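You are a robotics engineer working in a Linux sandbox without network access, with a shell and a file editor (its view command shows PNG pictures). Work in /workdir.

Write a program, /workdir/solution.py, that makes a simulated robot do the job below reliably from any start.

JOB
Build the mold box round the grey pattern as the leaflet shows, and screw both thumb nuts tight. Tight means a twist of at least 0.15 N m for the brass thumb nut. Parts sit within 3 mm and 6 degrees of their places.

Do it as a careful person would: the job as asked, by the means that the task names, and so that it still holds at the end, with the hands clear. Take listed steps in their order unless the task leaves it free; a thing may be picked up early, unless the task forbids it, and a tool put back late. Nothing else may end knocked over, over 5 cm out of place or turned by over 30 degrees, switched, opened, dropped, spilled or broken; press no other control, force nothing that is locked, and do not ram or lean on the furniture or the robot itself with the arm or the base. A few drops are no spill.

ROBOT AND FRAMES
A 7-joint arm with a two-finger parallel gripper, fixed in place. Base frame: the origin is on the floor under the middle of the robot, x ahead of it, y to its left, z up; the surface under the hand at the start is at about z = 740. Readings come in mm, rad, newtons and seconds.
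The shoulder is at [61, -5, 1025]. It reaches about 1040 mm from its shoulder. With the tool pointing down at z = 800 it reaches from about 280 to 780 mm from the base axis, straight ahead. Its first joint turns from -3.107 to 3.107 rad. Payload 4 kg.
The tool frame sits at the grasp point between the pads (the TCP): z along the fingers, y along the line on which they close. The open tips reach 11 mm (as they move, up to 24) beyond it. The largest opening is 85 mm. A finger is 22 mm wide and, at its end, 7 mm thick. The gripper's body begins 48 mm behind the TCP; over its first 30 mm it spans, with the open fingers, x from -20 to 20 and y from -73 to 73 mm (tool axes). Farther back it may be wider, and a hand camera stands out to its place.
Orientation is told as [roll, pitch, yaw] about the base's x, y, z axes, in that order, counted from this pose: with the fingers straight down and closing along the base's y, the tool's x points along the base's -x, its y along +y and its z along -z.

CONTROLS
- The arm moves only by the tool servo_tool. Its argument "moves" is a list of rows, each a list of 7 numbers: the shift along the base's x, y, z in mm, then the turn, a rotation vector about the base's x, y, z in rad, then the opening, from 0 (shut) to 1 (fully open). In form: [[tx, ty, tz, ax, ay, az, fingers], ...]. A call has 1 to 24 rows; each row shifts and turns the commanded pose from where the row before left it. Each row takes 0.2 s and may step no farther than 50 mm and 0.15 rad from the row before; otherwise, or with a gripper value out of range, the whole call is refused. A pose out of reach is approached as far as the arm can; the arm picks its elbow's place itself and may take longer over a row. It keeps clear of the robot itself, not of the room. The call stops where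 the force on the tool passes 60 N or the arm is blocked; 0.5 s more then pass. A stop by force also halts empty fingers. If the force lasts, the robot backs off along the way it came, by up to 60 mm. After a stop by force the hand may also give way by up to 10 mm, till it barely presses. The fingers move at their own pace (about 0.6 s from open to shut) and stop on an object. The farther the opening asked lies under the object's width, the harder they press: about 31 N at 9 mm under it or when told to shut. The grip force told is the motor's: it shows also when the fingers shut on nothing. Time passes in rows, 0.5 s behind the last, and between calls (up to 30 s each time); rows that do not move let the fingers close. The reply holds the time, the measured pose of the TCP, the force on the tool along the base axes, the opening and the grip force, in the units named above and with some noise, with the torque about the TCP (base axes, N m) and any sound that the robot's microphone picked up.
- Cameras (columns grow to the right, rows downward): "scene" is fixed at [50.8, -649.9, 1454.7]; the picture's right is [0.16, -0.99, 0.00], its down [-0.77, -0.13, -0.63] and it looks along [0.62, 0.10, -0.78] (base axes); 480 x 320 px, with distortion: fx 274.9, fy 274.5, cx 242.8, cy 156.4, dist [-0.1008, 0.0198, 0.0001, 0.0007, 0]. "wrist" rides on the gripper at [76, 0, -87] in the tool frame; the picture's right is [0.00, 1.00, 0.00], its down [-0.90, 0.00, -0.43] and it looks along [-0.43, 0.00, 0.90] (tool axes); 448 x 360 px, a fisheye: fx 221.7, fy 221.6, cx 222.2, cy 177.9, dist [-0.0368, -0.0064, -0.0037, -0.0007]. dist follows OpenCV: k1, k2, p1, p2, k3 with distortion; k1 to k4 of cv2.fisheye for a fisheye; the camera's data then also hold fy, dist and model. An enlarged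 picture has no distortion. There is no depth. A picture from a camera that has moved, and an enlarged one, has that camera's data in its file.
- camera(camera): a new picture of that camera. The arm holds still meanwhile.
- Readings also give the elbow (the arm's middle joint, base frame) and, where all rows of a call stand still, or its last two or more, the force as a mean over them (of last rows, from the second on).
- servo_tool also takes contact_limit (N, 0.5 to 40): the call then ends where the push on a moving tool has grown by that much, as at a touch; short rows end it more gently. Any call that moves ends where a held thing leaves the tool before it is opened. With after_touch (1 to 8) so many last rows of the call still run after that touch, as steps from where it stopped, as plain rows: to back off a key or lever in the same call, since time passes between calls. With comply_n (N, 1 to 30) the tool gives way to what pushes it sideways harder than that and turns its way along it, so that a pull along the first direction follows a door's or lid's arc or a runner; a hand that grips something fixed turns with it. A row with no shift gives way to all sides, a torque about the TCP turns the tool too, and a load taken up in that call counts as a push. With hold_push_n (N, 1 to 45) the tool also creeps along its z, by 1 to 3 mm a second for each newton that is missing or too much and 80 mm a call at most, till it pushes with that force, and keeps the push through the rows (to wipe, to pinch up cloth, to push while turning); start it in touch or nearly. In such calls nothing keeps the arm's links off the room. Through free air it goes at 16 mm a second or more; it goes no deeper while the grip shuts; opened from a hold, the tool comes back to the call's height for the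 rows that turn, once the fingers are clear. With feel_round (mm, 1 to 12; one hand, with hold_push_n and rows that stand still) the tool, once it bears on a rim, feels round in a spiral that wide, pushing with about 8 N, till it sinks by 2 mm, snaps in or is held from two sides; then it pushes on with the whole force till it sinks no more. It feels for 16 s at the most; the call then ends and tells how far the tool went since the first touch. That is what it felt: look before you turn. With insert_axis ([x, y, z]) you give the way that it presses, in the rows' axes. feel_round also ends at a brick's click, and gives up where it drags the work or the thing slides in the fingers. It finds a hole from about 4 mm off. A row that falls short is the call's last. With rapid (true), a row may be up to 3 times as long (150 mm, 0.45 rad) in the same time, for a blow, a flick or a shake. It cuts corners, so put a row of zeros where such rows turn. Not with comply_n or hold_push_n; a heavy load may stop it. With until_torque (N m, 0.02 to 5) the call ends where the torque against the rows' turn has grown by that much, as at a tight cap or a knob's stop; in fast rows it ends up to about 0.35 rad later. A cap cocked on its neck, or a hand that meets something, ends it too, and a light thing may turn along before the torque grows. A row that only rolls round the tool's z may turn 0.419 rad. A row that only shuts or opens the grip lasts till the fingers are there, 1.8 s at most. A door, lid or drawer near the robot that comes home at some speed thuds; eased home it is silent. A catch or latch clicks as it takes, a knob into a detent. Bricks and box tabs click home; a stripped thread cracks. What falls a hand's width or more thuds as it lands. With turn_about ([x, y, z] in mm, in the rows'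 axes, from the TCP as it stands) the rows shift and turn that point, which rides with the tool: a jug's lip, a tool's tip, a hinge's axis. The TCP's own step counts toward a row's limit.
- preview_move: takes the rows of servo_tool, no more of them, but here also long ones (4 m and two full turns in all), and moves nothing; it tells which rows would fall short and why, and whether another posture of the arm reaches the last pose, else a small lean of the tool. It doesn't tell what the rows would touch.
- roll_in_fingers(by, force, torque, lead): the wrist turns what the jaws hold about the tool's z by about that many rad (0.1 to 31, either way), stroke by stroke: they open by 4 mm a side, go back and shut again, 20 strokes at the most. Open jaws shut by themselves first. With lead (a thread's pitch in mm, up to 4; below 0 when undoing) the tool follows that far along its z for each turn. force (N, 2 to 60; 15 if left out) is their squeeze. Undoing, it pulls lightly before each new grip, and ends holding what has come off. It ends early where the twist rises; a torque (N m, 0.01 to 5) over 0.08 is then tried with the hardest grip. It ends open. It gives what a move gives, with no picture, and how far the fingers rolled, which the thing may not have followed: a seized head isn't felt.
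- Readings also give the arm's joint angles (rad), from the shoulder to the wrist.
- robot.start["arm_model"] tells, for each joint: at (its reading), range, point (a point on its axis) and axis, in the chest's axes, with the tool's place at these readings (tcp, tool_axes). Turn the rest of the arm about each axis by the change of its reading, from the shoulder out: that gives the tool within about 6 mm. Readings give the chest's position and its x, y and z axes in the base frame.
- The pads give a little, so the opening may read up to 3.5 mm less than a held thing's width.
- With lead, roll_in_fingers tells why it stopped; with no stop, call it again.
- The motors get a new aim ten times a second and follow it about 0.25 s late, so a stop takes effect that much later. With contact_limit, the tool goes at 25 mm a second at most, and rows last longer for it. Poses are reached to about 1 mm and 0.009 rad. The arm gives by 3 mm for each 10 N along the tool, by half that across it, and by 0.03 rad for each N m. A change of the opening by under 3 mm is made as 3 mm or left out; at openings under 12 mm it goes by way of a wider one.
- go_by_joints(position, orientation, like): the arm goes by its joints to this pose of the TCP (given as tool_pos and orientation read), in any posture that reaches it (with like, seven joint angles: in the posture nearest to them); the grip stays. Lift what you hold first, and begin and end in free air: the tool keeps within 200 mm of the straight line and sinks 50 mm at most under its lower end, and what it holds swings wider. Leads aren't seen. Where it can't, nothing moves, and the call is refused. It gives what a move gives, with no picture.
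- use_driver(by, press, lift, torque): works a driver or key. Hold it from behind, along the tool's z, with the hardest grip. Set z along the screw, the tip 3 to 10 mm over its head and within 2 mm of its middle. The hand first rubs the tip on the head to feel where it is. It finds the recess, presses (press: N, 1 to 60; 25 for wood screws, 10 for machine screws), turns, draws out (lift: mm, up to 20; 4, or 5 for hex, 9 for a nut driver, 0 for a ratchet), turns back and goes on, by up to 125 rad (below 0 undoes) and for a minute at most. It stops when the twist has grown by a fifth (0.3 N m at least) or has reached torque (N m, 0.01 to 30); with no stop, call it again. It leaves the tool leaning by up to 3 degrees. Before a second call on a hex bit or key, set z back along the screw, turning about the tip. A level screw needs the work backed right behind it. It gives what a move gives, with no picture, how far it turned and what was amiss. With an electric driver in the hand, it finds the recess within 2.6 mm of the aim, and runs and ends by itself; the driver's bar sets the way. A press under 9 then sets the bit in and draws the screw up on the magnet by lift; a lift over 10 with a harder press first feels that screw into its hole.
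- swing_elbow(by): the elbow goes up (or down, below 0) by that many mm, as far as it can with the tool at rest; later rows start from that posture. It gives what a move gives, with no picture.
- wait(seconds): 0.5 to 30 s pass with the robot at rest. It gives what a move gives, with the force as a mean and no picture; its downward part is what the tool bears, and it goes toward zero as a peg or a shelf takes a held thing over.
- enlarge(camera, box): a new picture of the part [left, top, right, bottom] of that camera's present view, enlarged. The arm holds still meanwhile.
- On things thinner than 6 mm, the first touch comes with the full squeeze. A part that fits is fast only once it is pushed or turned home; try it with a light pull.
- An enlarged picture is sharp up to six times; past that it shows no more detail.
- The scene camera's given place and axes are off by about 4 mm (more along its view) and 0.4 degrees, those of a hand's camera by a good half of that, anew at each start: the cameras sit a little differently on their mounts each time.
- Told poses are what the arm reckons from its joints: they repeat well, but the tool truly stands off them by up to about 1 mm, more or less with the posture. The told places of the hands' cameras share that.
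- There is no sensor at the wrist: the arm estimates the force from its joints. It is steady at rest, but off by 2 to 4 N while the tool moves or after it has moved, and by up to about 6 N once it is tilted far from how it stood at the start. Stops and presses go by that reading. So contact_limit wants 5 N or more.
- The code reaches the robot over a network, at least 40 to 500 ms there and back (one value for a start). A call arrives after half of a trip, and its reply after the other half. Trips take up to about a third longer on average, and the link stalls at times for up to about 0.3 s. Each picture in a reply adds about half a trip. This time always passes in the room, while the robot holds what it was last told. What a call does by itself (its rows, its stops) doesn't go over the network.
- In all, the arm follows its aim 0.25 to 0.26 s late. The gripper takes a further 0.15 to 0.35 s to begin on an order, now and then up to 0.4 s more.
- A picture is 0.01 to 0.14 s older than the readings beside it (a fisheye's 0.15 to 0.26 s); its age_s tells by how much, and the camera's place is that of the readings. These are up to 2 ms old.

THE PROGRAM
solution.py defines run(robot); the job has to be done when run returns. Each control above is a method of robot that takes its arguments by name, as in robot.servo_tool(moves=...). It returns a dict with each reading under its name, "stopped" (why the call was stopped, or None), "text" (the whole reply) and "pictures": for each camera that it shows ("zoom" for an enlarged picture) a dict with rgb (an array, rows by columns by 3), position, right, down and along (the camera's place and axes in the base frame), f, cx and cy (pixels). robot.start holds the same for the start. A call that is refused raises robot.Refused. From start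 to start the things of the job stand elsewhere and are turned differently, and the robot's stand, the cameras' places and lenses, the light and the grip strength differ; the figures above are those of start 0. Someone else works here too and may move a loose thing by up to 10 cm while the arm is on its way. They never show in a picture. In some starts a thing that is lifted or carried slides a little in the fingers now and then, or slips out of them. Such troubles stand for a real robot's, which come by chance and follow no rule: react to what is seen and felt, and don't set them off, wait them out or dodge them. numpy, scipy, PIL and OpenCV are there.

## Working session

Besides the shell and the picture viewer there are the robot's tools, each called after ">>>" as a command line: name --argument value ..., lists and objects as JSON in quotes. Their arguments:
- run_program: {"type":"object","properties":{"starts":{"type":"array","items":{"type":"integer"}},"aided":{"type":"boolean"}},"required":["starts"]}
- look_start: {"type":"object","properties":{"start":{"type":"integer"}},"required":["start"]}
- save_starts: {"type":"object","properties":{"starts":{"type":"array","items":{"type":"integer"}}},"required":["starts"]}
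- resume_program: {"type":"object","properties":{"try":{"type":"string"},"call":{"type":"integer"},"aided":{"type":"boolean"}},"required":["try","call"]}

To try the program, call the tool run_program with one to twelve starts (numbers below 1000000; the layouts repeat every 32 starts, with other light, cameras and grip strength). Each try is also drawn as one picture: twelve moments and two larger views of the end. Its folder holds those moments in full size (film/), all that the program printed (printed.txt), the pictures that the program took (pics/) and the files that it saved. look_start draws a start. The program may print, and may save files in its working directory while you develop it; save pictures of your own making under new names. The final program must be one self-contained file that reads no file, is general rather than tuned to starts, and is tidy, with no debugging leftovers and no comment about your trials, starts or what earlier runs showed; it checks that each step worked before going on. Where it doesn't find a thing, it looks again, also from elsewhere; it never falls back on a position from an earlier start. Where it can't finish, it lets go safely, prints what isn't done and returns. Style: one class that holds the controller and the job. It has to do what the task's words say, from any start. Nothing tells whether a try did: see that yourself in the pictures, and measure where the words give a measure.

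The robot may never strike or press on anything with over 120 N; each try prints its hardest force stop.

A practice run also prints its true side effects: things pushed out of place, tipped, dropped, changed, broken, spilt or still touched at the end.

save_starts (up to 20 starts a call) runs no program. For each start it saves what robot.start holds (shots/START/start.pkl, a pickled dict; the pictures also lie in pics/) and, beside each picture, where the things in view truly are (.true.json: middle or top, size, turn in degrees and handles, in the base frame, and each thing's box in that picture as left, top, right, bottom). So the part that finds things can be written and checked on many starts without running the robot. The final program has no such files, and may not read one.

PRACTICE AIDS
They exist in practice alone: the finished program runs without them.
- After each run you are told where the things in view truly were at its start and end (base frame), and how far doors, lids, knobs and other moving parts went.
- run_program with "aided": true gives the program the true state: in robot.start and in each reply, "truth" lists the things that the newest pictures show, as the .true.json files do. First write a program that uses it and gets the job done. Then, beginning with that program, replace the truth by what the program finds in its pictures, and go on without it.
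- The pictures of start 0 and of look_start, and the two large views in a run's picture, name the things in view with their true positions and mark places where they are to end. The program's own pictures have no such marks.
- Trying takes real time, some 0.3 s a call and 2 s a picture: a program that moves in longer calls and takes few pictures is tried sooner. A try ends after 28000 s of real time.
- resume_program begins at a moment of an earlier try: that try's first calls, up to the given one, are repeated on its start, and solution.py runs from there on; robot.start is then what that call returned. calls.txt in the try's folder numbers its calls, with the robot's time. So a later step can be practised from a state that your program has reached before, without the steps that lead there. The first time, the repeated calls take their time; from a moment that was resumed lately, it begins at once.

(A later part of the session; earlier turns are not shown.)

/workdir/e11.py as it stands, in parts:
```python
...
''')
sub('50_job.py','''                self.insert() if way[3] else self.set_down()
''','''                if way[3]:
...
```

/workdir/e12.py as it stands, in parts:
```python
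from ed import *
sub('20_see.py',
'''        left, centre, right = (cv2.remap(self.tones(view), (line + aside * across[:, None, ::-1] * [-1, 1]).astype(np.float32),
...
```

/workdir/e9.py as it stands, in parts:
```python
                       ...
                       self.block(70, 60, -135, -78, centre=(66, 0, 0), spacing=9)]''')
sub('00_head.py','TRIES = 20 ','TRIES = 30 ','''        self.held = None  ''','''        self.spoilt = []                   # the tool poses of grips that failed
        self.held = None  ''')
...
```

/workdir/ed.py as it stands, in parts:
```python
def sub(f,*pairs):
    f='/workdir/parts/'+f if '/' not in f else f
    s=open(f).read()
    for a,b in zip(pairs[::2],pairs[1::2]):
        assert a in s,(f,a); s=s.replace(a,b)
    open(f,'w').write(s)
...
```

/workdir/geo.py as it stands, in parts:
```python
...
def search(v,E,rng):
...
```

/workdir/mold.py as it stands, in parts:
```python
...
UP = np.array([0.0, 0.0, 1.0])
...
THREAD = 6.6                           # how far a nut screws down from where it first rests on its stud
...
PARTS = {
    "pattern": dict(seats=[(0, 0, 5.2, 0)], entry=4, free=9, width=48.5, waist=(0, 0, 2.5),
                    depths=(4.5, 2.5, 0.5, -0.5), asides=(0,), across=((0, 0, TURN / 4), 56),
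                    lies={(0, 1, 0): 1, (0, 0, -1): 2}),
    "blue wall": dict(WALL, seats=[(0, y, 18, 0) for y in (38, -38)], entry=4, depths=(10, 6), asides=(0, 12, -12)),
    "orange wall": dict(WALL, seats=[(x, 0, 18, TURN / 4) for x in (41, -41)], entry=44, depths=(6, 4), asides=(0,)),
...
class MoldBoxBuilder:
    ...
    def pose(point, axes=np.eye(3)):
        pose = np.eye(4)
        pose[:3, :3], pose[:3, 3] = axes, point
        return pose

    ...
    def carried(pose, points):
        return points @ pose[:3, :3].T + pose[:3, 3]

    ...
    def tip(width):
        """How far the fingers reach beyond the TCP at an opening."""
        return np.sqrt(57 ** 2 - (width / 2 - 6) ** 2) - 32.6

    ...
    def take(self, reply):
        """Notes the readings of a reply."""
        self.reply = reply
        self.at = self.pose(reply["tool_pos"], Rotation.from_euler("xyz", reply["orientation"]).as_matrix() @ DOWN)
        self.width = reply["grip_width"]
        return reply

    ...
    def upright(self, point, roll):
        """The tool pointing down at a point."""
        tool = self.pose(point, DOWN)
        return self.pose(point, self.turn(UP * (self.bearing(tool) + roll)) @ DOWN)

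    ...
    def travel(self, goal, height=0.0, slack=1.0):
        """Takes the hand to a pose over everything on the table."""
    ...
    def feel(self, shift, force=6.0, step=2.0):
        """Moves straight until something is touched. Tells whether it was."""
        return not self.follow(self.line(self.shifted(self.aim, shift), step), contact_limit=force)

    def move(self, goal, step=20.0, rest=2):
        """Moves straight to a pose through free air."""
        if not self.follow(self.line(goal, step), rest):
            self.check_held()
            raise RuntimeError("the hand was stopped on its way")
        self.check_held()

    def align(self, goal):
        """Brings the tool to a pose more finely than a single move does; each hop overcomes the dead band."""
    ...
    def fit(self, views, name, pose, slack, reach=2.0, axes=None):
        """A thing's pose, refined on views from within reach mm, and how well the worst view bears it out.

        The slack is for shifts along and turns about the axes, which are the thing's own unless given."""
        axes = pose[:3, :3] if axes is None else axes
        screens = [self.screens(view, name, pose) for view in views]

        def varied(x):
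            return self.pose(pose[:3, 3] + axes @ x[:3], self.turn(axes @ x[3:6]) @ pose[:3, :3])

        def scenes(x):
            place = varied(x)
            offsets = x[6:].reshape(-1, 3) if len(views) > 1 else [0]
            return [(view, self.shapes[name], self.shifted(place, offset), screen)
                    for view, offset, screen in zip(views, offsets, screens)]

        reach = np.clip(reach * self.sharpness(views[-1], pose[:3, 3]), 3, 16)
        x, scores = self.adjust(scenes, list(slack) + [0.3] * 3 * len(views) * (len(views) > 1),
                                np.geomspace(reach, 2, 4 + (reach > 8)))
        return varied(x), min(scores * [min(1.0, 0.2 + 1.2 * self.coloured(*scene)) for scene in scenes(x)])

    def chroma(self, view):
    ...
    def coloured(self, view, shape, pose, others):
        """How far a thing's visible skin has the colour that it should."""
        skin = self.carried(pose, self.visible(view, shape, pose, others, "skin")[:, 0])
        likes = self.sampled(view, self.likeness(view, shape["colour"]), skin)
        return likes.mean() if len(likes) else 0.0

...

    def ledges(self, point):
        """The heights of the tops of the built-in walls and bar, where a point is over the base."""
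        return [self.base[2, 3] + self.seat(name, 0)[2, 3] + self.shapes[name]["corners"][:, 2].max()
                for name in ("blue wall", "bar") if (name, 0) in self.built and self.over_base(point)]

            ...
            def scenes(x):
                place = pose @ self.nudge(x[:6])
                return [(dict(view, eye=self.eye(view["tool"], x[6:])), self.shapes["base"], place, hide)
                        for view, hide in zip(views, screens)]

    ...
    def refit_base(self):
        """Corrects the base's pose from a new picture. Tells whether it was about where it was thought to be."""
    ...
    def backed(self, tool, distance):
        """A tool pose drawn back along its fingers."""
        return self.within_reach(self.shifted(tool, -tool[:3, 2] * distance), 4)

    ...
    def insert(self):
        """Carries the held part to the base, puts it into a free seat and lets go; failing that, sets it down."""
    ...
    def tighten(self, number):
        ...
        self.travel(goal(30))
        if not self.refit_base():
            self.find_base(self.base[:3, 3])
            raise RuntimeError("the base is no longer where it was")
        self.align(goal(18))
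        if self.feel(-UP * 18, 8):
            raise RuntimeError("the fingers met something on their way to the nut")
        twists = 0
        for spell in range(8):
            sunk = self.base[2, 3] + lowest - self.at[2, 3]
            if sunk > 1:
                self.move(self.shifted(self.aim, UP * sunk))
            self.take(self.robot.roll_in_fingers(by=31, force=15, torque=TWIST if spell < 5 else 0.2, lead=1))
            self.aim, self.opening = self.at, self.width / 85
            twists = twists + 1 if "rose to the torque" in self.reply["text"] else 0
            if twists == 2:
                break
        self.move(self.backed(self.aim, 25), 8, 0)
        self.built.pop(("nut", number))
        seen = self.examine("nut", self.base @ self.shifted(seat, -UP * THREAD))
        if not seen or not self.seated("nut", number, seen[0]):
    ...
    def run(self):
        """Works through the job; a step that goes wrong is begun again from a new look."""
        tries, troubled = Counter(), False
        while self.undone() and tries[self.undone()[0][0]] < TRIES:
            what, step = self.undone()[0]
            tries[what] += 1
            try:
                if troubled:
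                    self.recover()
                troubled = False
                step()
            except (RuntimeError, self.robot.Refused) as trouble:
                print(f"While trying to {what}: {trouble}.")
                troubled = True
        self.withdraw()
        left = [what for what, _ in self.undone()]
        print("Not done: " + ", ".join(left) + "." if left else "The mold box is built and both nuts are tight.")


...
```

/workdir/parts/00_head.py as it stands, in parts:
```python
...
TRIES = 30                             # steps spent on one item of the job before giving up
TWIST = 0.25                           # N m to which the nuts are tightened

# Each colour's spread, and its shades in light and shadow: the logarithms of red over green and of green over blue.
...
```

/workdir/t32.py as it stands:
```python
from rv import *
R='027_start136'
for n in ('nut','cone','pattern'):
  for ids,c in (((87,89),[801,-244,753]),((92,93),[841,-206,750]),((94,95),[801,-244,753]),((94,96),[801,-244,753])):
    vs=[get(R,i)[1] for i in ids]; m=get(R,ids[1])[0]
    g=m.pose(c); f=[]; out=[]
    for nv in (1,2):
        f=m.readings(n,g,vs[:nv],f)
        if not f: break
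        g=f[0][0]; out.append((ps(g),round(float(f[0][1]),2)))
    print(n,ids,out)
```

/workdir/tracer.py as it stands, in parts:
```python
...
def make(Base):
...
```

```bash
cd /workdir; cat > e13.py <<'E'
from ed import *
sub('20_see.py','''        return varied(x), min(scores * [min(1.0, 0.2 + 1.2 * self.coloured(*scene)) for scene in scenes(x)])
''','''        merit = min(scores * [min(1.0, 0.2 + 1.2 * self.coloured(*scene)) for scene in scenes(x)])
        return varied(x), merit - 0.1 * (name in PARTS and self.past_the_board(pose[:3, 3]))
''','''    def ledges(self''','''    def past_the_board(self, point):
        """Whether a point lies past the board's ends, where the kit's other things may pass for parts."""
        return self.board is not None and abs((point - self.board[:3, 3]) @ self.board[:3, 0]) > 380

    def ledges(self''')
sub('50_job.py','except (RuntimeError, self.robot.Refused) as trouble','except (RuntimeError, ValueError, self.robot.Refused) as trouble')
E
python e13.py; sh build.sh; OMP_NUM_THREADS=1 python t32.py | head -4; ls runs/027_start133/state_*cone*; F=$(ls runs/027_start133/state_*cone* | sort | head -1); cat > solution.py <<E
import sys; sys.path.insert(0,'/workdir')
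import tracer
from mold import *
def run(robot):
    s=tracer.make(MoldBoxBuilder)(robot,'/workdir/$F')
    for k in (0,1):
        seat=s.seat('nut',k); h=seat[2,3]-THREAD-3.5+s.tip(28)
        goal=lambda r: s.upright(s.carried(s.base,np.r_[seat[:2,3],h+r]),4.45)
        s.opening=38/85; s.travel(goal(30)); s.refit_base(); s.align(goal(18)); s.feel(-UP*18,8)
        for tq in (0.15,0.2,0.25):
            r=s.take(robot.roll_in_fingers(by=3,force=15,torque=tq,lead=1)); s.aim,s.opening=s.at,s.width/85
            print(k,tq,[l for l in r['text'].split('\n') if l.startswith(('fingers','stopped','sound','heard'))])
        s.move(s.backed(s.aim,25),8,0)
E
cat solution.py | sed -n 5p
```

```text
nut (87, 89) [('[ 798.26 -244.36  751.29] t151.2 y-4.9', 0.29), ('[ 793.81 -248.41  761.96] t169.3 y1.4', 0.23)]
nut (92, 93) [('[ 837.21 -204.49  757.73] t14.3 y0.3', 0.51), ('[ 836.97 -204.68  754.38] t7.7 y-0.2', 0.36)]
nut (94, 95) [('[ 799.02 -244.57  748.28] t8.4 y-0.2', 0.24), ('[ 794.69 -247.31  759.17] t170.1 y0.3', 0.28)]
nut (94, 96) [('[ 799.02 -244.57  748.28] t8.4 y-0.2', 0.24), ('[ 794.07 -248.88  759.57] t17.5 y-1.7', 0.27)]
runs/027_start133/state_343_cone.pkl
runs/027_start133/state_372_cone.pkl
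    s=tracer.make(MoldBoxBuilder)(robot,'/workdir/runs/027_start133/state_343_cone.pkl')
```

>>> resume_program --try "027_start133" --call 343

```text
start 133: the program ran to its end; ended at 1059 s after 24 calls; force stops 0; side effects: none; picture: runs/028_start133/film.png
truly, at the start (base frame, mm): grooved mold base middle [395.0, -508.0, 789.0], turned -135.0 degrees; grey hexagon pattern middle [170.0, -471.0, 748.0], turned -140.0 degrees; blue mold wall middle [529.0, -373.0, 771.0], turned -135.0 degrees; orange mold wall middle [303.0, -635.0, 771.0], turned -45.0 degrees; blue mold wall middle [575.0, -419.0, 771.0], turned -135.0 degrees; orange mold wall middle [259.0, -679.0, 771.0], turned -45.0 degrees; black clamp bar middle [436.0, -641.0, 754.0], turned 36.0 degrees; white pouring cone middle [281.0, -359.0, 758.0], turned 160.0 degrees; brass thumb nut middle [477.0, -289.0, 756.0], turned 168.0 degrees; brass thumb nut middle [416.0, -221.0, 747.0], turned 25.0 degrees
truly, at the end (base frame, mm): grooved mold base middle [395.0, -508.0, 789.0], turned -135.0 degrees; grey hexagon pattern middle [395.0, -508.0, 769.0], turned -136.0 degrees; blue mold wall middle [368.0, -481.0, 783.0], turned 45.0 degrees; orange mold wall middle [365.0, -537.0, 783.0], turned -45.0 degrees; blue mold wall middle [421.0, -535.0, 783.0], turned 44.0 degrees; orange mold wall middle [424.0, -480.0, 783.0], turned -45.0 degrees; black clamp bar middle [395.0, -508.0, 810.0], turned 44.0 degrees; white pouring cone middle [281.0, -359.0, 758.0], turned 160.0 degrees; brass thumb nut middle [343.0, -559.0, 822.0], turned 139.0 degrees; brass thumb nut middle [446.0, -458.0, 822.0], turned 13.0 degrees; brown project board middle [416.0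, -529.0, 750.0], turned -135.0 degrees; leaflet middle [617.0, -718.0, 873.0], turned -135.0 degrees
truly, parts that move: brown kit box inner wall turns from 90 (shut) to 0 (open) degrees: -0 at the start, -0 to -0 on the way, -0 at the end; brown kit box left front ear turns from 90 (shut) to 0 (open) degrees: -0 at the start, -0 to -0 on the way, -0 at the end
0 0.15 ['fingers rolled: 0.384', 'stopped: the twist at the wrist rose to the torque asked for']
0 0.2 ['fingers rolled: 0.017', 'stopped: the twist at the wrist rose to the torque asked for']
0 0.25 ['fingers rolled: 1.012', 'stopped: the twist at the wrist rose to the torque asked for']
1 0.15 ['fingers rolled: 0.035', 'stopped: the twist at the wrist rose to the torque asked for']
1 0.2 ['fingers rolled: 0.035', 'stopped: the twist at the wrist rose to the torque asked for']
1 0.25 ['fingers rolled: 3.002']
```

```bash
cd /workdir; python - <<'E'
import re,glob
for f in sorted(glob.glob('runs/02[57]_*/log.txt')):
    out=''
    for l in open(f):
        if '=== tighten' in l: out+=' |'
        m=re.search(r'fingers rolled: ([\d.]+)',l)
        if m: out+=' %.1f%s'%(float(m[1]),'*' if 'rose to the torque' in l else ('?' if 'stopped' in l else ''))
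    print(f.split('/')[1],out)
E
```

```text
025_start102 
025_start106  | 17.1 15.7 4.7* 0.0* | 17.1 15.7 5.2* 0.0*
025_start107  | 16.8 12.7 8.3* 0.0* | 16.9 15.7 5.2* 0.0*
025_start72  | 17.1 15.7 4.7* 0.0* | 17.1 15.7 4.7* 0.0*
025_start76  | 17.1 15.7 5.0* 0.0* | 17.1 12.6 8.3* 0.0*
025_start77  | 17.1 15.7 4.7* 0.0* | 17.1 12.6 8.3* 0.0*
025_start98  | 17.3 15.5 4.7* 1.0* | 17.1 15.7 5.2* 0.0*
025_start99  | 16.9 15.9 4.5* 0.0* | 16.9 15.7 5.1* 0.0*
027_start128  | 16.8 15.9 5.2* 0.0* | 16.9 15.7 5.2* 0.0*
027_start129  | 17.3 15.7 5.1* 0.0* | 17.1 15.7 5.2* 0.0*
027_start131  | 16.8 15.9 5.2* 0.0* | 16.9 15.7 5.2* 0.0*
027_start132  | 16.9 15.7 5.2* 0.0* | 17.1 15.7 5.0* 0.0*
027_start133  | 17.1 15.7 5.2* 0.0* | 17.1 12.6 7.9* 2.9*
027_start135  | 17.1 15.7 5.2* 0.0* | 17.1 15.7 5.2* 0.0*
027_start136  | 17.1 15.7 5.2* 0.0* | 17.1 15.7 4.7* 0.0*
027_start137  | 17.1 12.6 7.9* 0.0* | 17.1 15.7 5.1* 0.0*
027_start140  | 17.1 12.6 7.9* 0.0* | 17.1 15.7 5.1* 0.0*
027_start141  | 17.1 12.6 7.9* 0.0* | 17.1 12.6 7.9* 0.0*
027_start142  | 16.8 15.9 5.2* 3.1* | 16.9 15.7 4.7* 1.0*
027_start143  | 17.1 15.7 4.7* 0.0* | 17.3 15.5 4.7* 0.0*
```

```bash
cd /workdir; cat > e14.py <<'E'
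from ed import *
sub('50_job.py','for spell in range(8):','for twist in TWISTS:','torque=TWIST if spell < 5 else 0.2','torque=twist')
sub('00_head.py','''TWIST = 0.25                           # N m to which the nuts are tightened
''','''TWISTS = (0.25,) * 5 + (0.2, 0.2, 0.17, 0.17)    # N m asked in each spell on a nut; less where the fingers slide
''')
E
python e14.py; sh build.sh; cp mold.py solution.py; rm -rf parts_v7; cp -r parts parts_v7; python -c "import ast;ast.parse(open('solution.py').read())"; grep -n "TWIST\|open(\|pickle\|truth\|import" solution.py; awk 'length>120' solution.py | wc -l
```

```text
6:from collections import Counter
7:from functools import partial
8:from itertools import product
10:import cv2
11:import numpy as np
12:from scipy.spatial import ConvexHull
13:from scipy.spatial.transform import Rotation
25:TWISTS = (0.25,) * 5 + (0.2, 0.2, 0.17, 0.17)    # N m asked in each spell on a nut; less where the fingers slide
1613:        for twist in TWISTS:
0
```

>>> run_program --starts '[16,17,18,19,20,21,22,23,24,25,26,27]'

```text
start 16: the program ran to its end; ended at 987 s after 380 calls; force stops 0; side effects: none; picture: runs/029_start16/film.png
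truly, at the start (base frame, mm): grooved mold base middle [638.0, 20.0, 789.0], turned -90.0 degrees; grey hexagon pattern middle [459.0, 144.0, 748.0], turned 149.0 degrees; blue mold wall middle [638.0, 210.0, 771.0], turned -90.0 degrees; orange mold wall middle [663.0, -135.0, 771.0], turned 0.0 degrees; blue mold wall middle [703.0, 210.0, 771.0], turned -90.0 degrees; orange mold wall middle [663.0, -197.0, 771.0], turned 0.0 degrees; black clamp bar middle [775.0, 132.0, 754.0], turned 117.0 degrees; white pouring cone middle [533.0, -172.0, 767.0], turned -14.0 degrees; brass thumb nut middle [489.0, -104.0, 754.0], turned 95.0 degrees; brass thumb nut middle [474.0, 74.0, 747.0], turned 140.0 degrees; brown project board middle [668.0, 20.0, 750.0], turned -90.0 degrees
truly, at the end (base frame, mm): grooved mold base middle [638.0, 19.0, 789.0], turned -90.0 degrees; grey hexagon pattern middle [638.0, 19.0, 769.0], turned 91.0 degrees; blue mold wall middle [600.0, 19.0, 783.0], turned -90.0 degrees; orange mold wall middle [638.0, 60.0, 783.0], turned 0.0 degrees; blue mold wall middle [676.0, 19.0, 783.0], turned -90.0 degrees; orange mold wall middle [637.0, -22.0, 783.0], turned 0.0 degrees; black clamp bar middle [638.0, 20.0, 810.0], turned -90.0 degrees; white pouring cone middle [638.0, 19.0, 821.0], turned 17.0 degrees; brass thumb nut middle [638.0, 91.0, 822.0], turned -144.0 degrees; brass thumb nut middle [638.0, -53.0, 822.0], turned 124.0 degrees; brown project board middle [668.0, 20.0, 750.0], turned -90.0 degrees; leaflet middle [940.0, 20.0, 873.0], turned -90.0 degrees
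The mold box is built and both nuts are tight.

start 17: the program ran to its end; ended at 1490 s after 726 calls; force stops 0; side effects: none; picture: runs/029_start17/film.png
truly, at the start (base frame, mm): grooved mold base middle [486.0, -501.0, 789.0], turned 117.0 degrees; grey hexagon pattern middle [567.0, -232.0, 757.0], turned -62.0 degrees; blue mold wall middle [635.0, -338.0, 771.0], turned -135.0 degrees; orange mold wall middle [409.0, -600.0, 771.0], turned -45.0 degrees; blue mold wall middle [681.0, -384.0, 771.0], turned -135.0 degrees; orange mold wall middle [365.0, -643.0, 771.0], turned -45.0 degrees; black clamp bar middle [627.0, -572.0, 754.0], turned -146.0 degrees; white pouring cone middle [360.0, -338.0, 758.0], turned 168.0 degrees; brass thumb nut middle [280.0, -628.0, 756.0], turned 48.0 degrees; brass thumb nut middle [331.0, -408.0, 747.0], turned -74.0 degrees; small red hexagon middle [773.0, -94.0, 748.0], turned -135.0 degrees
truly, at the end (base frame, mm): grooved mold base middle [486.0, -501.0, 789.0], turned 117.0 degrees; grey hexagon pattern middle [487.0, -501.0, 769.0], turned -63.0 degrees; blue mold wall middle [520.0, -484.0, 783.0], turned 117.0 degrees; orange mold wall middle [505.0, -538.0, 783.0], turned 27.0 degrees; blue mold wall middle [452.0, -519.0, 783.0], turned 117.0 degrees; orange mold wall middle [467.0, -465.0, 783.0], turned 27.0 degrees; black clamp bar middle [486.0, -502.0, 810.0], turned 117.0 degrees; white pouring cone middle [360.0, -338.0, 758.0], turned 168.0 degrees; brass thumb nut middle [453.0, -437.0, 828.0], turned 60.0 degrees; brass thumb nut middle [567.0, -290.0, 756.0], turned 119.0 degrees; brown project board middle [522.0, -494.0, 750.0], turned -135.0 degrees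; small red hexagon middle [773.0, -94.0, 748.0], turned -135.0 degrees; black packet middle [832.0, -162.0, 749.0], turned -132.0 degrees; white tub middle [865.0, -249.0, 751.0], turned -135.0 degrees; gold tub middle [908.0, -206.0, 751.0], turned -135.0 degrees; brown kit box inner wall middle [910.0, -106.0, 741.0], turned to -0.0 degrees (shut 90.0, open 0.0)
truly, parts that move: brown kit box inner wall turns from 90 (shut) to 0 (open) degrees: -0 at the start, -0 to -0 on the way, -0 at the end
Not done: put in nut 2, tighten nut 1, tighten nut 2, put in cone 1.

start 18: the program ran to its end; ended at 1011 s after 381 calls; force stops 0; side effects: none; picture: runs/029_start18/film.png
truly, at the start (base frame, mm): grooved mold base middle [638.0, 20.0, 789.0], turned -90.0 degrees; grey hexagon pattern middle [455.0, 49.0, 748.0], turned -172.0 degrees; blue mold wall middle [638.0, 210.0, 771.0], turned -90.0 degrees; orange mold wall middle [663.0, -135.0, 771.0], turned 0.0 degrees; blue mold wall middle [703.0, 210.0, 771.0], turned -90.0 degrees; orange mold wall middle [663.0, -197.0, 771.0], turned 0.0 degrees; black clamp bar middle [758.0, 20.0, 754.0], turned -90.0 degrees; white pouring cone middle [589.0, 152.0, 767.0], turned 92.0 degrees; brass thumb nut middle [526.0, -75.0, 756.0], turned 125.0 degrees; brass thumb nut middle [595.0, 214.0, 756.0], turned 169.0 degrees; small red hexagon middle [563.0, 480.0, 748.0], turned -90.0 degrees; black packet middle [653.0, 474.0, 749.0], turned -87.0 degrees; brown kit box left front ear middle [556.0, 626.0, 741.0], turned to -0.0 degrees (shut 90.0, open 0.0); white tub middle [738.0, 436.0, 751.0], turned -90.0 degrees; brown kit box inner wall middle [668.0, 569.0, 741.0],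 turned to -0.0 degrees (shut 90.0, open 0.0)
truly, at the end (base frame, mm): grooved mold base middle [638.0, 20.0, 789.0], turned -90.0 degrees; grey hexagon pattern middle [639.0, 20.0, 769.0], turned -90.0 degrees; blue mold wall middle [600.0, 20.0, 783.0], turned -90.0 degrees; orange mold wall middle [638.0, -21.0, 783.0], turned 0.0 degrees; blue mold wall middle [676.0, 20.0, 783.0], turned -90.0 degrees; orange mold wall middle [639.0, 61.0, 783.0], turned 0.0 degrees; black clamp bar middle [639.0, 20.0, 810.0], turned -90.0 degrees; white pouring cone middle [638.0, 20.0, 821.0], turned 91.0 degrees; brass thumb nut middle [638.0, -52.0, 822.0], turned 109.0 degrees; brass thumb nut middle [638.0, 92.0, 822.0], turned 139.0 degrees; brown project board middle [668.0, 20.0, 750.0], turned -90.0 degrees; leaflet middle [940.0, 20.0, 873.0], turned -90.0 degrees
truly, parts that move: brown kit box left front ear turns from 90 (shut) to 0 (open) degrees: -0 at the start, -0 to -0 on the way, -0 at the end; brown kit box inner wall turns from 90 (shut) to 0 (open) degrees: -0 at the start, -0 to -0 on the way, -0 at the end
The mold box is built and both nuts are tight.

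start 19: the program ran to its end; ended at 1122 s after 431 calls; force stops 0; side effects: none; picture: runs/029_start19/film.png
truly, at the start (base frame, mm): grooved mold base middle [70.0, -638.0, 789.0], turned -180.0 degrees; grey hexagon pattern middle [258.0, -553.0, 757.0], turned 44.0 degrees; blue mold wall middle [260.0, -638.0, 771.0], turned -180.0 degrees; orange mold wall middle [-85.0, -663.0, 771.0], turned -90.0 degrees; blue mold wall middle [260.0, -703.0, 771.0], turned -180.0 degrees; orange mold wall middle [-147.0, -663.0, 771.0], turned -90.0 degrees; black clamp bar middle [124.0, -773.0, 754.0], turned -161.0 degrees; white pouring cone middle [-57.0, -518.0, 767.0], turned -167.0 degrees; brass thumb nut middle [10.0, -426.0, 747.0], turned -9.0 degrees; brass thumb nut middle [135.0, -450.0, 747.0], turned -164.0 degrees
truly, at the end (base frame, mm): grooved mold base middle [70.0, -638.0, 789.0], turned -180.0 degrees; grey hexagon pattern middle [71.0, -639.0, 769.0], turned 0.0 degrees; blue mold wall middle [71.0, -600.0, 783.0], turned -180.0 degrees; orange mold wall middle [30.0, -638.0, 783.0], turned -90.0 degrees; blue mold wall middle [71.0, -676.0, 783.0], turned -180.0 degrees; orange mold wall middle [112.0, -638.0, 783.0], turned -90.0 degrees; black clamp bar middle [71.0, -639.0, 810.0], turned -180.0 degrees; white pouring cone middle [71.0, -638.0, 821.0], turned -164.0 degrees; brass thumb nut middle [142.0, -638.0, 822.0], turned -6.0 degrees; brass thumb nut middle [-2.0, -638.0, 822.0], turned -175.0 degrees; brown project board middle [70.0, -668.0, 750.0], turned -180.0 degrees; leaflet middle [70.0, -940.0, 873.0], turned -180.0 degrees
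truly, parts that move: brown kit box inner wall turns from 90 (shut) to 0 (open) degrees: -0 at the start, -0 to -0 on the way, -0 at the end; brown kit box left front ear turns from 90 (shut) to 0 (open) degrees: -0 at the start, -0 to -0 on the way, -0 at the end
While trying to put in pattern 1: the pattern is no longer where it was.
While trying to put in orange wall 1: the orange wall slipped out of the fingers.
The mold box is built and both nuts are tight.

start 20: the program ran to its end; ended at 1102 s after 427 calls; force stops 0; side effects: none; picture: runs/029_start20/film.png
truly, at the start (base frame, mm): grooved mold base middle [465.0, -508.0, 789.0], turned -135.0 degrees; grey hexagon pattern middle [559.0, -332.0, 757.0], turned 142.0 degrees; blue mold wall middle [600.0, -373.0, 771.0], turned -135.0 degrees; orange mold wall middle [373.0, -635.0, 771.0], turned -45.0 degrees; blue mold wall middle [646.0, -419.0, 771.0], turned -135.0 degrees; orange mold wall middle [330.0, -679.0, 771.0], turned -45.0 degrees; black clamp bar middle [439.0, -736.0, 754.0], turned -111.0 degrees; white pouring cone middle [217.0, -609.0, 767.0], turned 116.0 degrees; brass thumb nut middle [320.0, -404.0, 747.0], turned -42.0 degrees; brass thumb nut middle [383.0, -416.0, 756.0], turned 66.0 degrees; brown project board middle [486.0, -529.0, 750.0], turned -135.0 degrees
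truly, at the end (base frame, mm): grooved mold base middle [465.0, -508.0, 789.0], turned -135.0 degrees; grey hexagon pattern middle [466.0, -508.0, 769.0], turned 45.0 degrees; blue mold wall middle [493.0, -535.0, 783.0], turned 45.0 degrees; orange mold wall middle [437.0, -536.0, 783.0], turned -45.0 degrees; blue mold wall middle [439.0, -481.0, 783.0], turned 45.0 degrees; orange mold wall middle [495.0, -479.0, 783.0], turned -45.0 degrees; black clamp bar middle [466.0, -507.0, 810.0], turned -135.0 degrees; white pouring cone middle [466.0, -507.0, 821.0], turned 82.0 degrees; brass thumb nut middle [414.0, -558.0, 822.0], turned -40.0 degrees; brass thumb nut middle [516.0, -457.0, 822.0], turned 65.0 degrees; brown project board middle [486.0, -529.0, 750.0], turned -135.0 degrees; leaflet middle [680.0, -721.0, 873.0], turned -135.0 degrees
truly, parts that move: brown kit box inner wall turns from 90 (shut) to 0 (open) degrees: -0 at the start, -0 to -0 on the way, -0 at the end
The mold box is built and both nuts are tight.

start 21: the program ran to its end; ended at 981 s after 369 calls; force stops 0; side effects: none; picture: runs/029_start21/film.png
truly, at the start (base frame, mm): grooved mold base middle [488.0, -405.0, 789.0], turned -135.0 degrees; grey hexagon pattern middle [344.0, -214.0, 748.0], turned 138.0 degrees; blue mold wall middle [622.0, -271.0, 771.0], turned -135.0 degrees; orange mold wall middle [395.0, -532.0, 771.0], turned -45.0 degrees; blue mold wall middle [668.0, -317.0, 771.0], turned -135.0 degrees; orange mold wall middle [351.0, -576.0, 771.0], turned -45.0 degrees; black clamp bar middle [509.0, -580.0, 754.0], turned -130.0 degrees; white pouring cone middle [370.0, -334.0, 767.0], turned 54.0 degrees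; brass thumb nut middle [591.0, -213.0, 756.0], turned 134.0 degrees; brass thumb nut middle [335.0, -377.0, 756.0], turned -88.0 degrees; small red hexagon middle [773.0, -23.0, 748.0], turned -135.0 degrees; brown kit box left front ear middle [871.0, 85.0, 741.0], turned to -0.0 degrees (shut 90.0, open 0.0); black packet middle [832.0, -91.0, 749.0], turned -132.0 degrees
truly, at the end (base frame, mm): grooved mold base middle [487.0, -406.0, 789.0], turned -135.0 degrees; grey hexagon pattern middle [488.0, -406.0, 769.0], turned 45.0 degrees; blue mold wall middle [461.0, -379.0, 783.0], turned -135.0 degrees; orange mold wall middle [458.0, -434.0, 783.0], turned -45.0 degrees; blue mold wall middle [514.0, -433.0, 783.0], turned -135.0 degrees; orange mold wall middle [517.0, -377.0, 783.0], turned -45.0 degrees; black clamp bar middle [488.0, -406.0, 810.0], turned 45.0 degrees; white pouring cone middle [488.0, -405.0, 821.0], turned 39.0 degrees; brass thumb nut middle [436.0, -456.0, 822.0], turned 74.0 degrees; brass thumb nut middle [539.0, -355.0, 822.0], turned -133.0 degrees; brown project board middle [509.0, -427.0, 750.0], turned -135.0 degrees; leaflet middle [704.0, -632.0, 873.0], turned -134.0 degrees
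truly, parts that move: brown kit box left front ear turns from 90 (shut) to 0 (open) degrees: -0 at the start, -0 to -0 on the way, -0 at the end; brown kit box inner wall turns from 90 (shut) to 0 (open) degrees: -0 at the start, -0 to -0 on the way, -0 at the end
The mold box is built and both nuts are tight.

start 22: the program ran to its end; ended at 976 s after 383 calls; force stops 0; side effects: none; picture: runs/029_start22/film.png
truly, at the start (base frame, mm): grooved mold base middle [430.0, -472.0, 789.0], turned -135.0 degrees; grey hexagon pattern middle [317.0, -287.0, 748.0], turned -34.0 degrees; blue mold wall middle [564.0, -338.0, 771.0], turned -135.0 degrees; orange mold wall middle [338.0, -600.0, 771.0], turned -45.0 degrees; blue mold wall middle [610.0, -384.0, 771.0], turned -135.0 degrees; orange mold wall middle [294.0, -643.0, 771.0], turned -45.0 degrees; black clamp bar middle [358.0, -568.0, 754.0], turned 131.0 degrees; white pouring cone middle [448.0, -312.0, 767.0], turned 112.0 degrees; brass thumb nut middle [175.0, -572.0, 756.0], turned 11.0 degrees; brass thumb nut middle [174.0, -438.0, 747.0], turned -62.0 degrees; brown project board middle [451.0, -494.0, 750.0], turned -135.0 degrees
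truly, at the end (base frame, mm): grooved mold base middle [430.0, -473.0, 789.0], turned -135.0 degrees; grey hexagon pattern middle [430.0, -473.0, 769.0], turned 45.0 degrees; blue mold wall middle [457.0, -500.0, 783.0], turned 45.0 degrees; orange mold wall middle [459.0, -444.0, 783.0], turned -45.0 degrees; blue mold wall middle [403.0, -446.0, 783.0], turned 45.0 degrees; orange mold wall middle [401.0, -502.0, 783.0], turned -45.0 degrees; black clamp bar middle [430.0, -473.0, 810.0], turned 45.0 degrees; white pouring cone middle [430.0, -473.0, 821.0], turned 127.0 degrees; brass thumb nut middle [481.0, -422.0, 822.0], turned -38.0 degrees; brass thumb nut middle [379.0, -523.0, 822.0], turned -50.0 degrees; brown project board middle [451.0, -494.0, 750.0], turned -135.0 degrees; leaflet middle [643.0, -686.0, 873.0], turned -135.0 degrees
truly, parts that move: brown kit box inner wall turns from 90 (shut) to 0 (open) degrees: -0 at the start, -0 to -0 on the way, -0 at the end
While trying to put in nut 1: the nut is no longer where it was.
The mold box is built and both nuts are tight.

start 23: the program ran to its end; ended at 1208 s after 467 calls; force stops 0; side effects: none; picture: runs/029_start23/film.png
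truly, at the start (base frame, mm): grooved mold base middle [501.0, -402.0, 789.0], turned -135.0 degrees; grey hexagon pattern middle [535.0, -196.0, 757.0], turned -68.0 degrees; blue mold wall middle [635.0, -267.0, 771.0], turned -135.0 degrees; orange mold wall middle [409.0, -529.0, 771.0], turned -45.0 degrees; blue mold wall middle [681.0, -313.0, 771.0], turned -135.0 degrees; orange mold wall middle [365.0, -573.0, 771.0], turned -45.0 degrees; black clamp bar middle [668.0, -450.0, 754.0], turned 64.0 degrees; white pouring cone middle [256.0, -446.0, 758.0], turned -74.0 degrees; brass thumb nut middle [298.0, -325.0, 747.0], turned -142.0 degrees; brass thumb nut middle [364.0, -214.0, 747.0], turned 7.0 degrees; small red hexagon middle [773.0, -23.0, 748.0], turned -135.0 degrees; black packet middle [832.0, -91.0, 749.0], turned -132.0 degrees; brown project board middle [522.0, -423.0, 750.0], turned -135.0 degrees
truly, at the end (base frame, mm): grooved mold base middle [501.0, -402.0, 789.0], turned -135.0 degrees; grey hexagon pattern middle [501.0, -402.0, 769.0], turned -135.0 degrees; blue mold wall middle [474.0, -375.0, 783.0], turned -135.0 degrees; orange mold wall middle [472.0, -431.0, 783.0], turned -45.0 degrees; blue mold wall middle [528.0, -429.0, 783.0], turned -135.0 degrees; orange mold wall middle [530.0, -373.0, 783.0], turned -45.0 degrees; black clamp bar middle [501.0, -402.0, 810.0], turned -135.0 degrees; white pouring cone middle [501.0, -402.0, 821.0], turned -59.0 degrees; brass thumb nut middle [450.0, -453.0, 822.0], turned -137.0 degrees; brass thumb nut middle [552.0, -351.0, 822.0], turned -170.0 degrees; brown project board middle [522.0, -423.0, 750.0], turned -135.0 degrees; leaflet middle [707.0, -625.0, 873.0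], turned -135.0 degrees
truly, parts that move: brown kit box inner wall turns from 90 (shut) to 0 (open) degrees: -0 at the start, -0 to -0 on the way, -0 at the end
While trying to put in pattern 1: the pattern slipped out of the fingers.
While trying to put in bar 1: the bar is no longer where it was.
While trying to put in nut 1: the nut slipped out of the fingers.
The mold box is built and both nuts are tight.

start 24: the program ran to its end; ended at 1284 s after 394 calls; force stops 0; side effects: none; picture: runs/029_start24/film.png
truly, at the start (base frame, mm): grooved mold base middle [479.0, -414.0, 789.0], turned -135.0 degrees; grey hexagon pattern middle [385.0, -172.0, 748.0], turned -77.0 degrees; blue mold wall middle [635.0, -267.0, 771.0], turned -135.0 degrees; orange mold wall middle [409.0, -529.0, 771.0], turned -45.0 degrees; blue mold wall middle [681.0, -313.0, 771.0], turned -135.0 degrees; orange mold wall middle [365.0, -573.0, 771.0], turned -45.0 degrees; black clamp bar middle [467.0, -617.0, 754.0], turned -116.0 degrees; white pouring cone middle [326.0, -374.0, 758.0], turned -110.0 degrees; brass thumb nut middle [546.0, -273.0, 756.0], turned -24.0 degrees; brass thumb nut middle [413.0, -309.0, 756.0], turned -26.0 degrees; small red hexagon middle [773.0, -23.0, 748.0], turned -135.0 degrees
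truly, at the end (base frame, mm): grooved mold base middle [480.0, -415.0, 789.0], turned -135.0 degrees; grey hexagon pattern middle [480.0, -414.0, 769.0], turned -135.0 degrees; blue mold wall middle [452.0, -388.0, 783.0], turned 45.0 degrees; orange mold wall middle [451.0, -444.0, 783.0], turned -45.0 degrees; blue mold wall middle [506.0, -442.0, 783.0], turned 45.0 degrees; orange mold wall middle [509.0, -386.0, 783.0], turned -45.0 degrees; black clamp bar middle [480.0, -415.0, 810.0], turned -135.0 degrees; white pouring cone middle [479.0, -415.0, 821.0], turned -110.0 degrees; brass thumb nut middle [429.0, -466.0, 822.0], turned -38.0 degrees; brass thumb nut middle [530.0, -363.0, 822.0], turned -25.0 degrees; brown project board middle [522.0, -423.0, 750.0], turned -135.0 degrees; leaflet middle [714.0, -615.0, 873.0], turned -135.0 degrees
While trying to put in bar 1: the bar is no longer where it was.
The mold box is built and both nuts are tight.

start 25: the program ran to its end; ended at 1075 s after 407 calls; force stops 0; side effects: none; picture: runs/029_start25/film.png
truly, at the start (base frame, mm): grooved mold base middle [501.0, -472.0, 789.0], turned -135.0 degrees; grey hexagon pattern middle [426.0, -247.0, 748.0], turned -153.0 degrees; blue mold wall middle [635.0, -338.0, 771.0], turned -135.0 degrees; orange mold wall middle [409.0, -600.0, 771.0], turned -45.0 degrees; blue mold wall middle [681.0, -384.0, 771.0], turned -135.0 degrees; orange mold wall middle [365.0, -643.0, 771.0], turned -45.0 degrees; black clamp bar middle [541.0, -586.0, 754.0], turned -131.0 degrees; white pouring cone middle [294.0, -578.0, 767.0], turned 14.0 degrees; brass thumb nut middle [344.0, -368.0, 747.0], turned -24.0 degrees; brass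 thumb nut middle [272.0, -489.0, 747.0], turned -168.0 degrees; small red hexagon middle [773.0, -94.0, 748.0], turned -135.0 degrees
truly, at the end (base frame, mm): grooved mold base middle [501.0, -472.0, 789.0], turned -135.0 degrees; grey hexagon pattern middle [501.0, -473.0, 769.0], turned -135.0 degrees; blue mold wall middle [474.0, -445.0, 783.0], turned 45.0 degrees; orange mold wall middle [530.0, -443.0, 783.0], turned -45.0 degrees; blue mold wall middle [528.0, -499.0, 783.0], turned 45.0 degrees; orange mold wall middle [472.0, -502.0, 783.0], turned -45.0 degrees; black clamp bar middle [502.0, -472.0, 810.0], turned -135.0 degrees; white pouring cone middle [502.0, -473.0, 821.0], turned 28.0 degrees; brass thumb nut middle [450.0, -523.0, 822.0], turned -35.0 degrees; brass thumb nut middle [552.0, -421.0, 822.0], turned 174.0 degrees; brown project board middle [522.0, -494.0, 750.0], turned -135.0 degrees; leaflet middle [714.0, -686.0, 873.0], turned -135.0 degrees
truly, parts that move: brown kit box inner wall turns from 90 (shut) to 0 (open) degrees: -0 at the start, -0 to -0 on the way, -0 at the end
The mold box is built and both nuts are tight.

start 26: the program ran to its end; ended at 1032 s after 389 calls; force stops 0; side effects: none; picture: runs/029_start26/film.png
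truly, at the start (base frame, mm): grooved mold base middle [683.0, 44.0, 789.0], turned -95.0 degrees; grey hexagon pattern middle [568.0, 207.0, 757.0], turned -123.0 degrees; blue mold wall middle [638.0, 210.0, 771.0], turned -90.0 degrees; orange mold wall middle [663.0, -135.0, 771.0], turned 0.0 degrees; blue mold wall middle [703.0, 210.0, 771.0], turned -90.0 degrees; orange mold wall middle [663.0, -197.0, 771.0], turned 0.0 degrees; black clamp bar middle [794.0, -32.0, 754.0], turned -89.0 degrees; white pouring cone middle [509.0, 51.0, 767.0], turned -16.0 degrees; brass thumb nut middle [542.0, -5.0, 756.0], turned -67.0 degrees; brass thumb nut middle [397.0, -34.0, 747.0], turned -112.0 degrees; brown project board middle [668.0, 20.0, 750.0], turned -90.0 degrees
truly, at the end (base frame, mm): grooved mold base middle [680.0, 43.0, 789.0], turned -94.0 degrees; grey hexagon pattern middle [681.0, 43.0, 769.0], turned -93.0 degrees; blue mold wall middle [643.0, 46.0, 783.0], turned -94.0 degrees; orange mold wall middle [678.0, 2.0, 783.0], turned -4.0 degrees; blue mold wall middle [718.0, 41.0, 783.0], turned -93.0 degrees; orange mold wall middle [683.0, 84.0, 783.0], turned -4.0 degrees; black clamp bar middle [681.0, 43.0, 810.0], turned 86.0 degrees; white pouring cone middle [680.0, 43.0, 821.0], turned -20.0 degrees; brass thumb nut middle [685.0, 115.0, 822.0], turned -48.0 degrees; brass thumb nut middle [676.0, -29.0, 822.0], turned -114.0 degrees; brown project board middle [668.0, 20.0, 750.0], turned -90.0 degrees; leaflet middle [942.0, 42.0, 873.0], turned -89.0 degrees
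truly, parts that move: brown kit box inner wall turns from 90 (shut) to 0 (open) degrees: -0 at the start, -0 to -0 on the way, -0 at the end
The mold box is built and both nuts are tight.

start 27: the program ran to its end; ended at 1214 s after 425 calls; force stops 0; side effects: none; picture: runs/029_start27/film.png
truly, at the start (base frame, mm): grooved mold base middle [389.0, -458.0, 789.0], turned -31.0 degrees; grey hexagon pattern middle [563.0, -249.0, 757.0], turned -93.0 degrees; blue mold wall middle [564.0, -338.0, 771.0], turned -135.0 degrees; orange mold wall middle [338.0, -600.0, 771.0], turned -45.0 degrees; blue mold wall middle [610.0, -384.0, 771.0], turned -135.0 degrees; orange mold wall middle [294.0, -643.0, 771.0], turned -45.0 degrees; black clamp bar middle [506.0, -574.0, 754.0], turned -127.0 degrees; white pouring cone middle [306.0, -333.0, 758.0], turned -9.0 degrees; brass thumb nut middle [202.0, -378.0, 747.0], turned -173.0 degrees; brass thumb nut middle [200.0, -583.0, 756.0], turned 109.0 degrees; small red hexagon middle [702.0, -94.0, 748.0], turned -135.0 degrees
truly, at the end (base frame, mm): grooved mold base middle [389.0, -458.0, 789.0], turned -31.0 degrees; grey hexagon pattern middle [389.0, -458.0, 769.0], turned -32.0 degrees; blue mold wall middle [409.0, -425.0, 783.0], turned 149.0 degrees; orange mold wall middle [424.0, -479.0, 783.0], turned -121.0 degrees; blue mold wall middle [370.0, -490.0, 783.0], turned 149.0 degrees; orange mold wall middle [354.0, -436.0, 783.0], turned -121.0 degrees; black clamp bar middle [389.0, -459.0, 810.0], turned -31.0 degrees; white pouring cone middle [389.0, -458.0, 821.0], turned -9.0 degrees; brass thumb nut middle [328.0, -420.0, 822.0], turned 174.0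 degrees; brass thumb nut middle [450.0, -495.0, 822.0], turned 34.0 degrees; brown project board middle [451.0, -494.0, 750.0], turned -135.0 degrees; leaflet middle [643.0, -686.0, 873.0], turned -135.0 degrees
truly, parts that move: brown kit box inner wall turns from 90 (shut) to 0 (open) degrees: -0 at the start, -0 to -0 on the way, -0 at the end
While trying to put in nut 2: the nut slipped out of the fingers.
The mold box is built and both nuts are tight.
```

```bash
cd /workdir; ls; cat parts_v7/*.py | cmp - solution.py && echo same; ls runs | tail -20; ls runs/029_start17; cat runs/029_start17/printed.txt; wc -l runs/029_start17/calls.txt
```

```text
__pycache__
build.sh
cal.pkl
cal0.npy
ck.py
cols.pkl
dev.py
dev_solution.py
e1.py
e10.py
e11.py
e12.py
e13.py
e14.py
e2.py
e3.py
e4.py
e5.py
e6.py
e7.py
e8.py
e9.py
ed.py
exp_hard.py
fault_solution.py
faults.py
g1.py
g2.py
geo.py
lg.sh
lib.py
mold.py
mold_old.py
mont.py
parts
parts_v1
parts_v2
parts_v3
parts_v4
parts_v5
parts_v6
parts_v7
pics
runs
rv.py
shots
slips.py
solution.py
start0
t1.py
t10.py
t11.py
t12.py
t13.py
t14.py
t15.py
t16.py
t17.py
t18.py
t19.py
t2.py
t20.py
t21.py
t22.py
t23.py
t24.py
t25.py
t26.py
t27.py
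t28.py
t29.py
t3.py
t30.py
t31.py
t32.py
t4.py
t5.py
t6.py
t7.py
t8.py
t9.py
tr.py
tracer.py
tt.py
vm.py
same
027_start135
027_start136
027_start137
027_start140
027_start141
027_start142
027_start143
028_start133
029_start16
029_start17
029_start18
029_start19
029_start20
029_start21
029_start22
029_start23
029_start24
029_start25
029_start26
029_start27
calls.txt
film
film.png
pics
printed.txt
solution.py
Not done: put in nut 2, tighten nut 1, tighten nut 2, put in cone 1.
726 runs/029_start17/calls.txt
```

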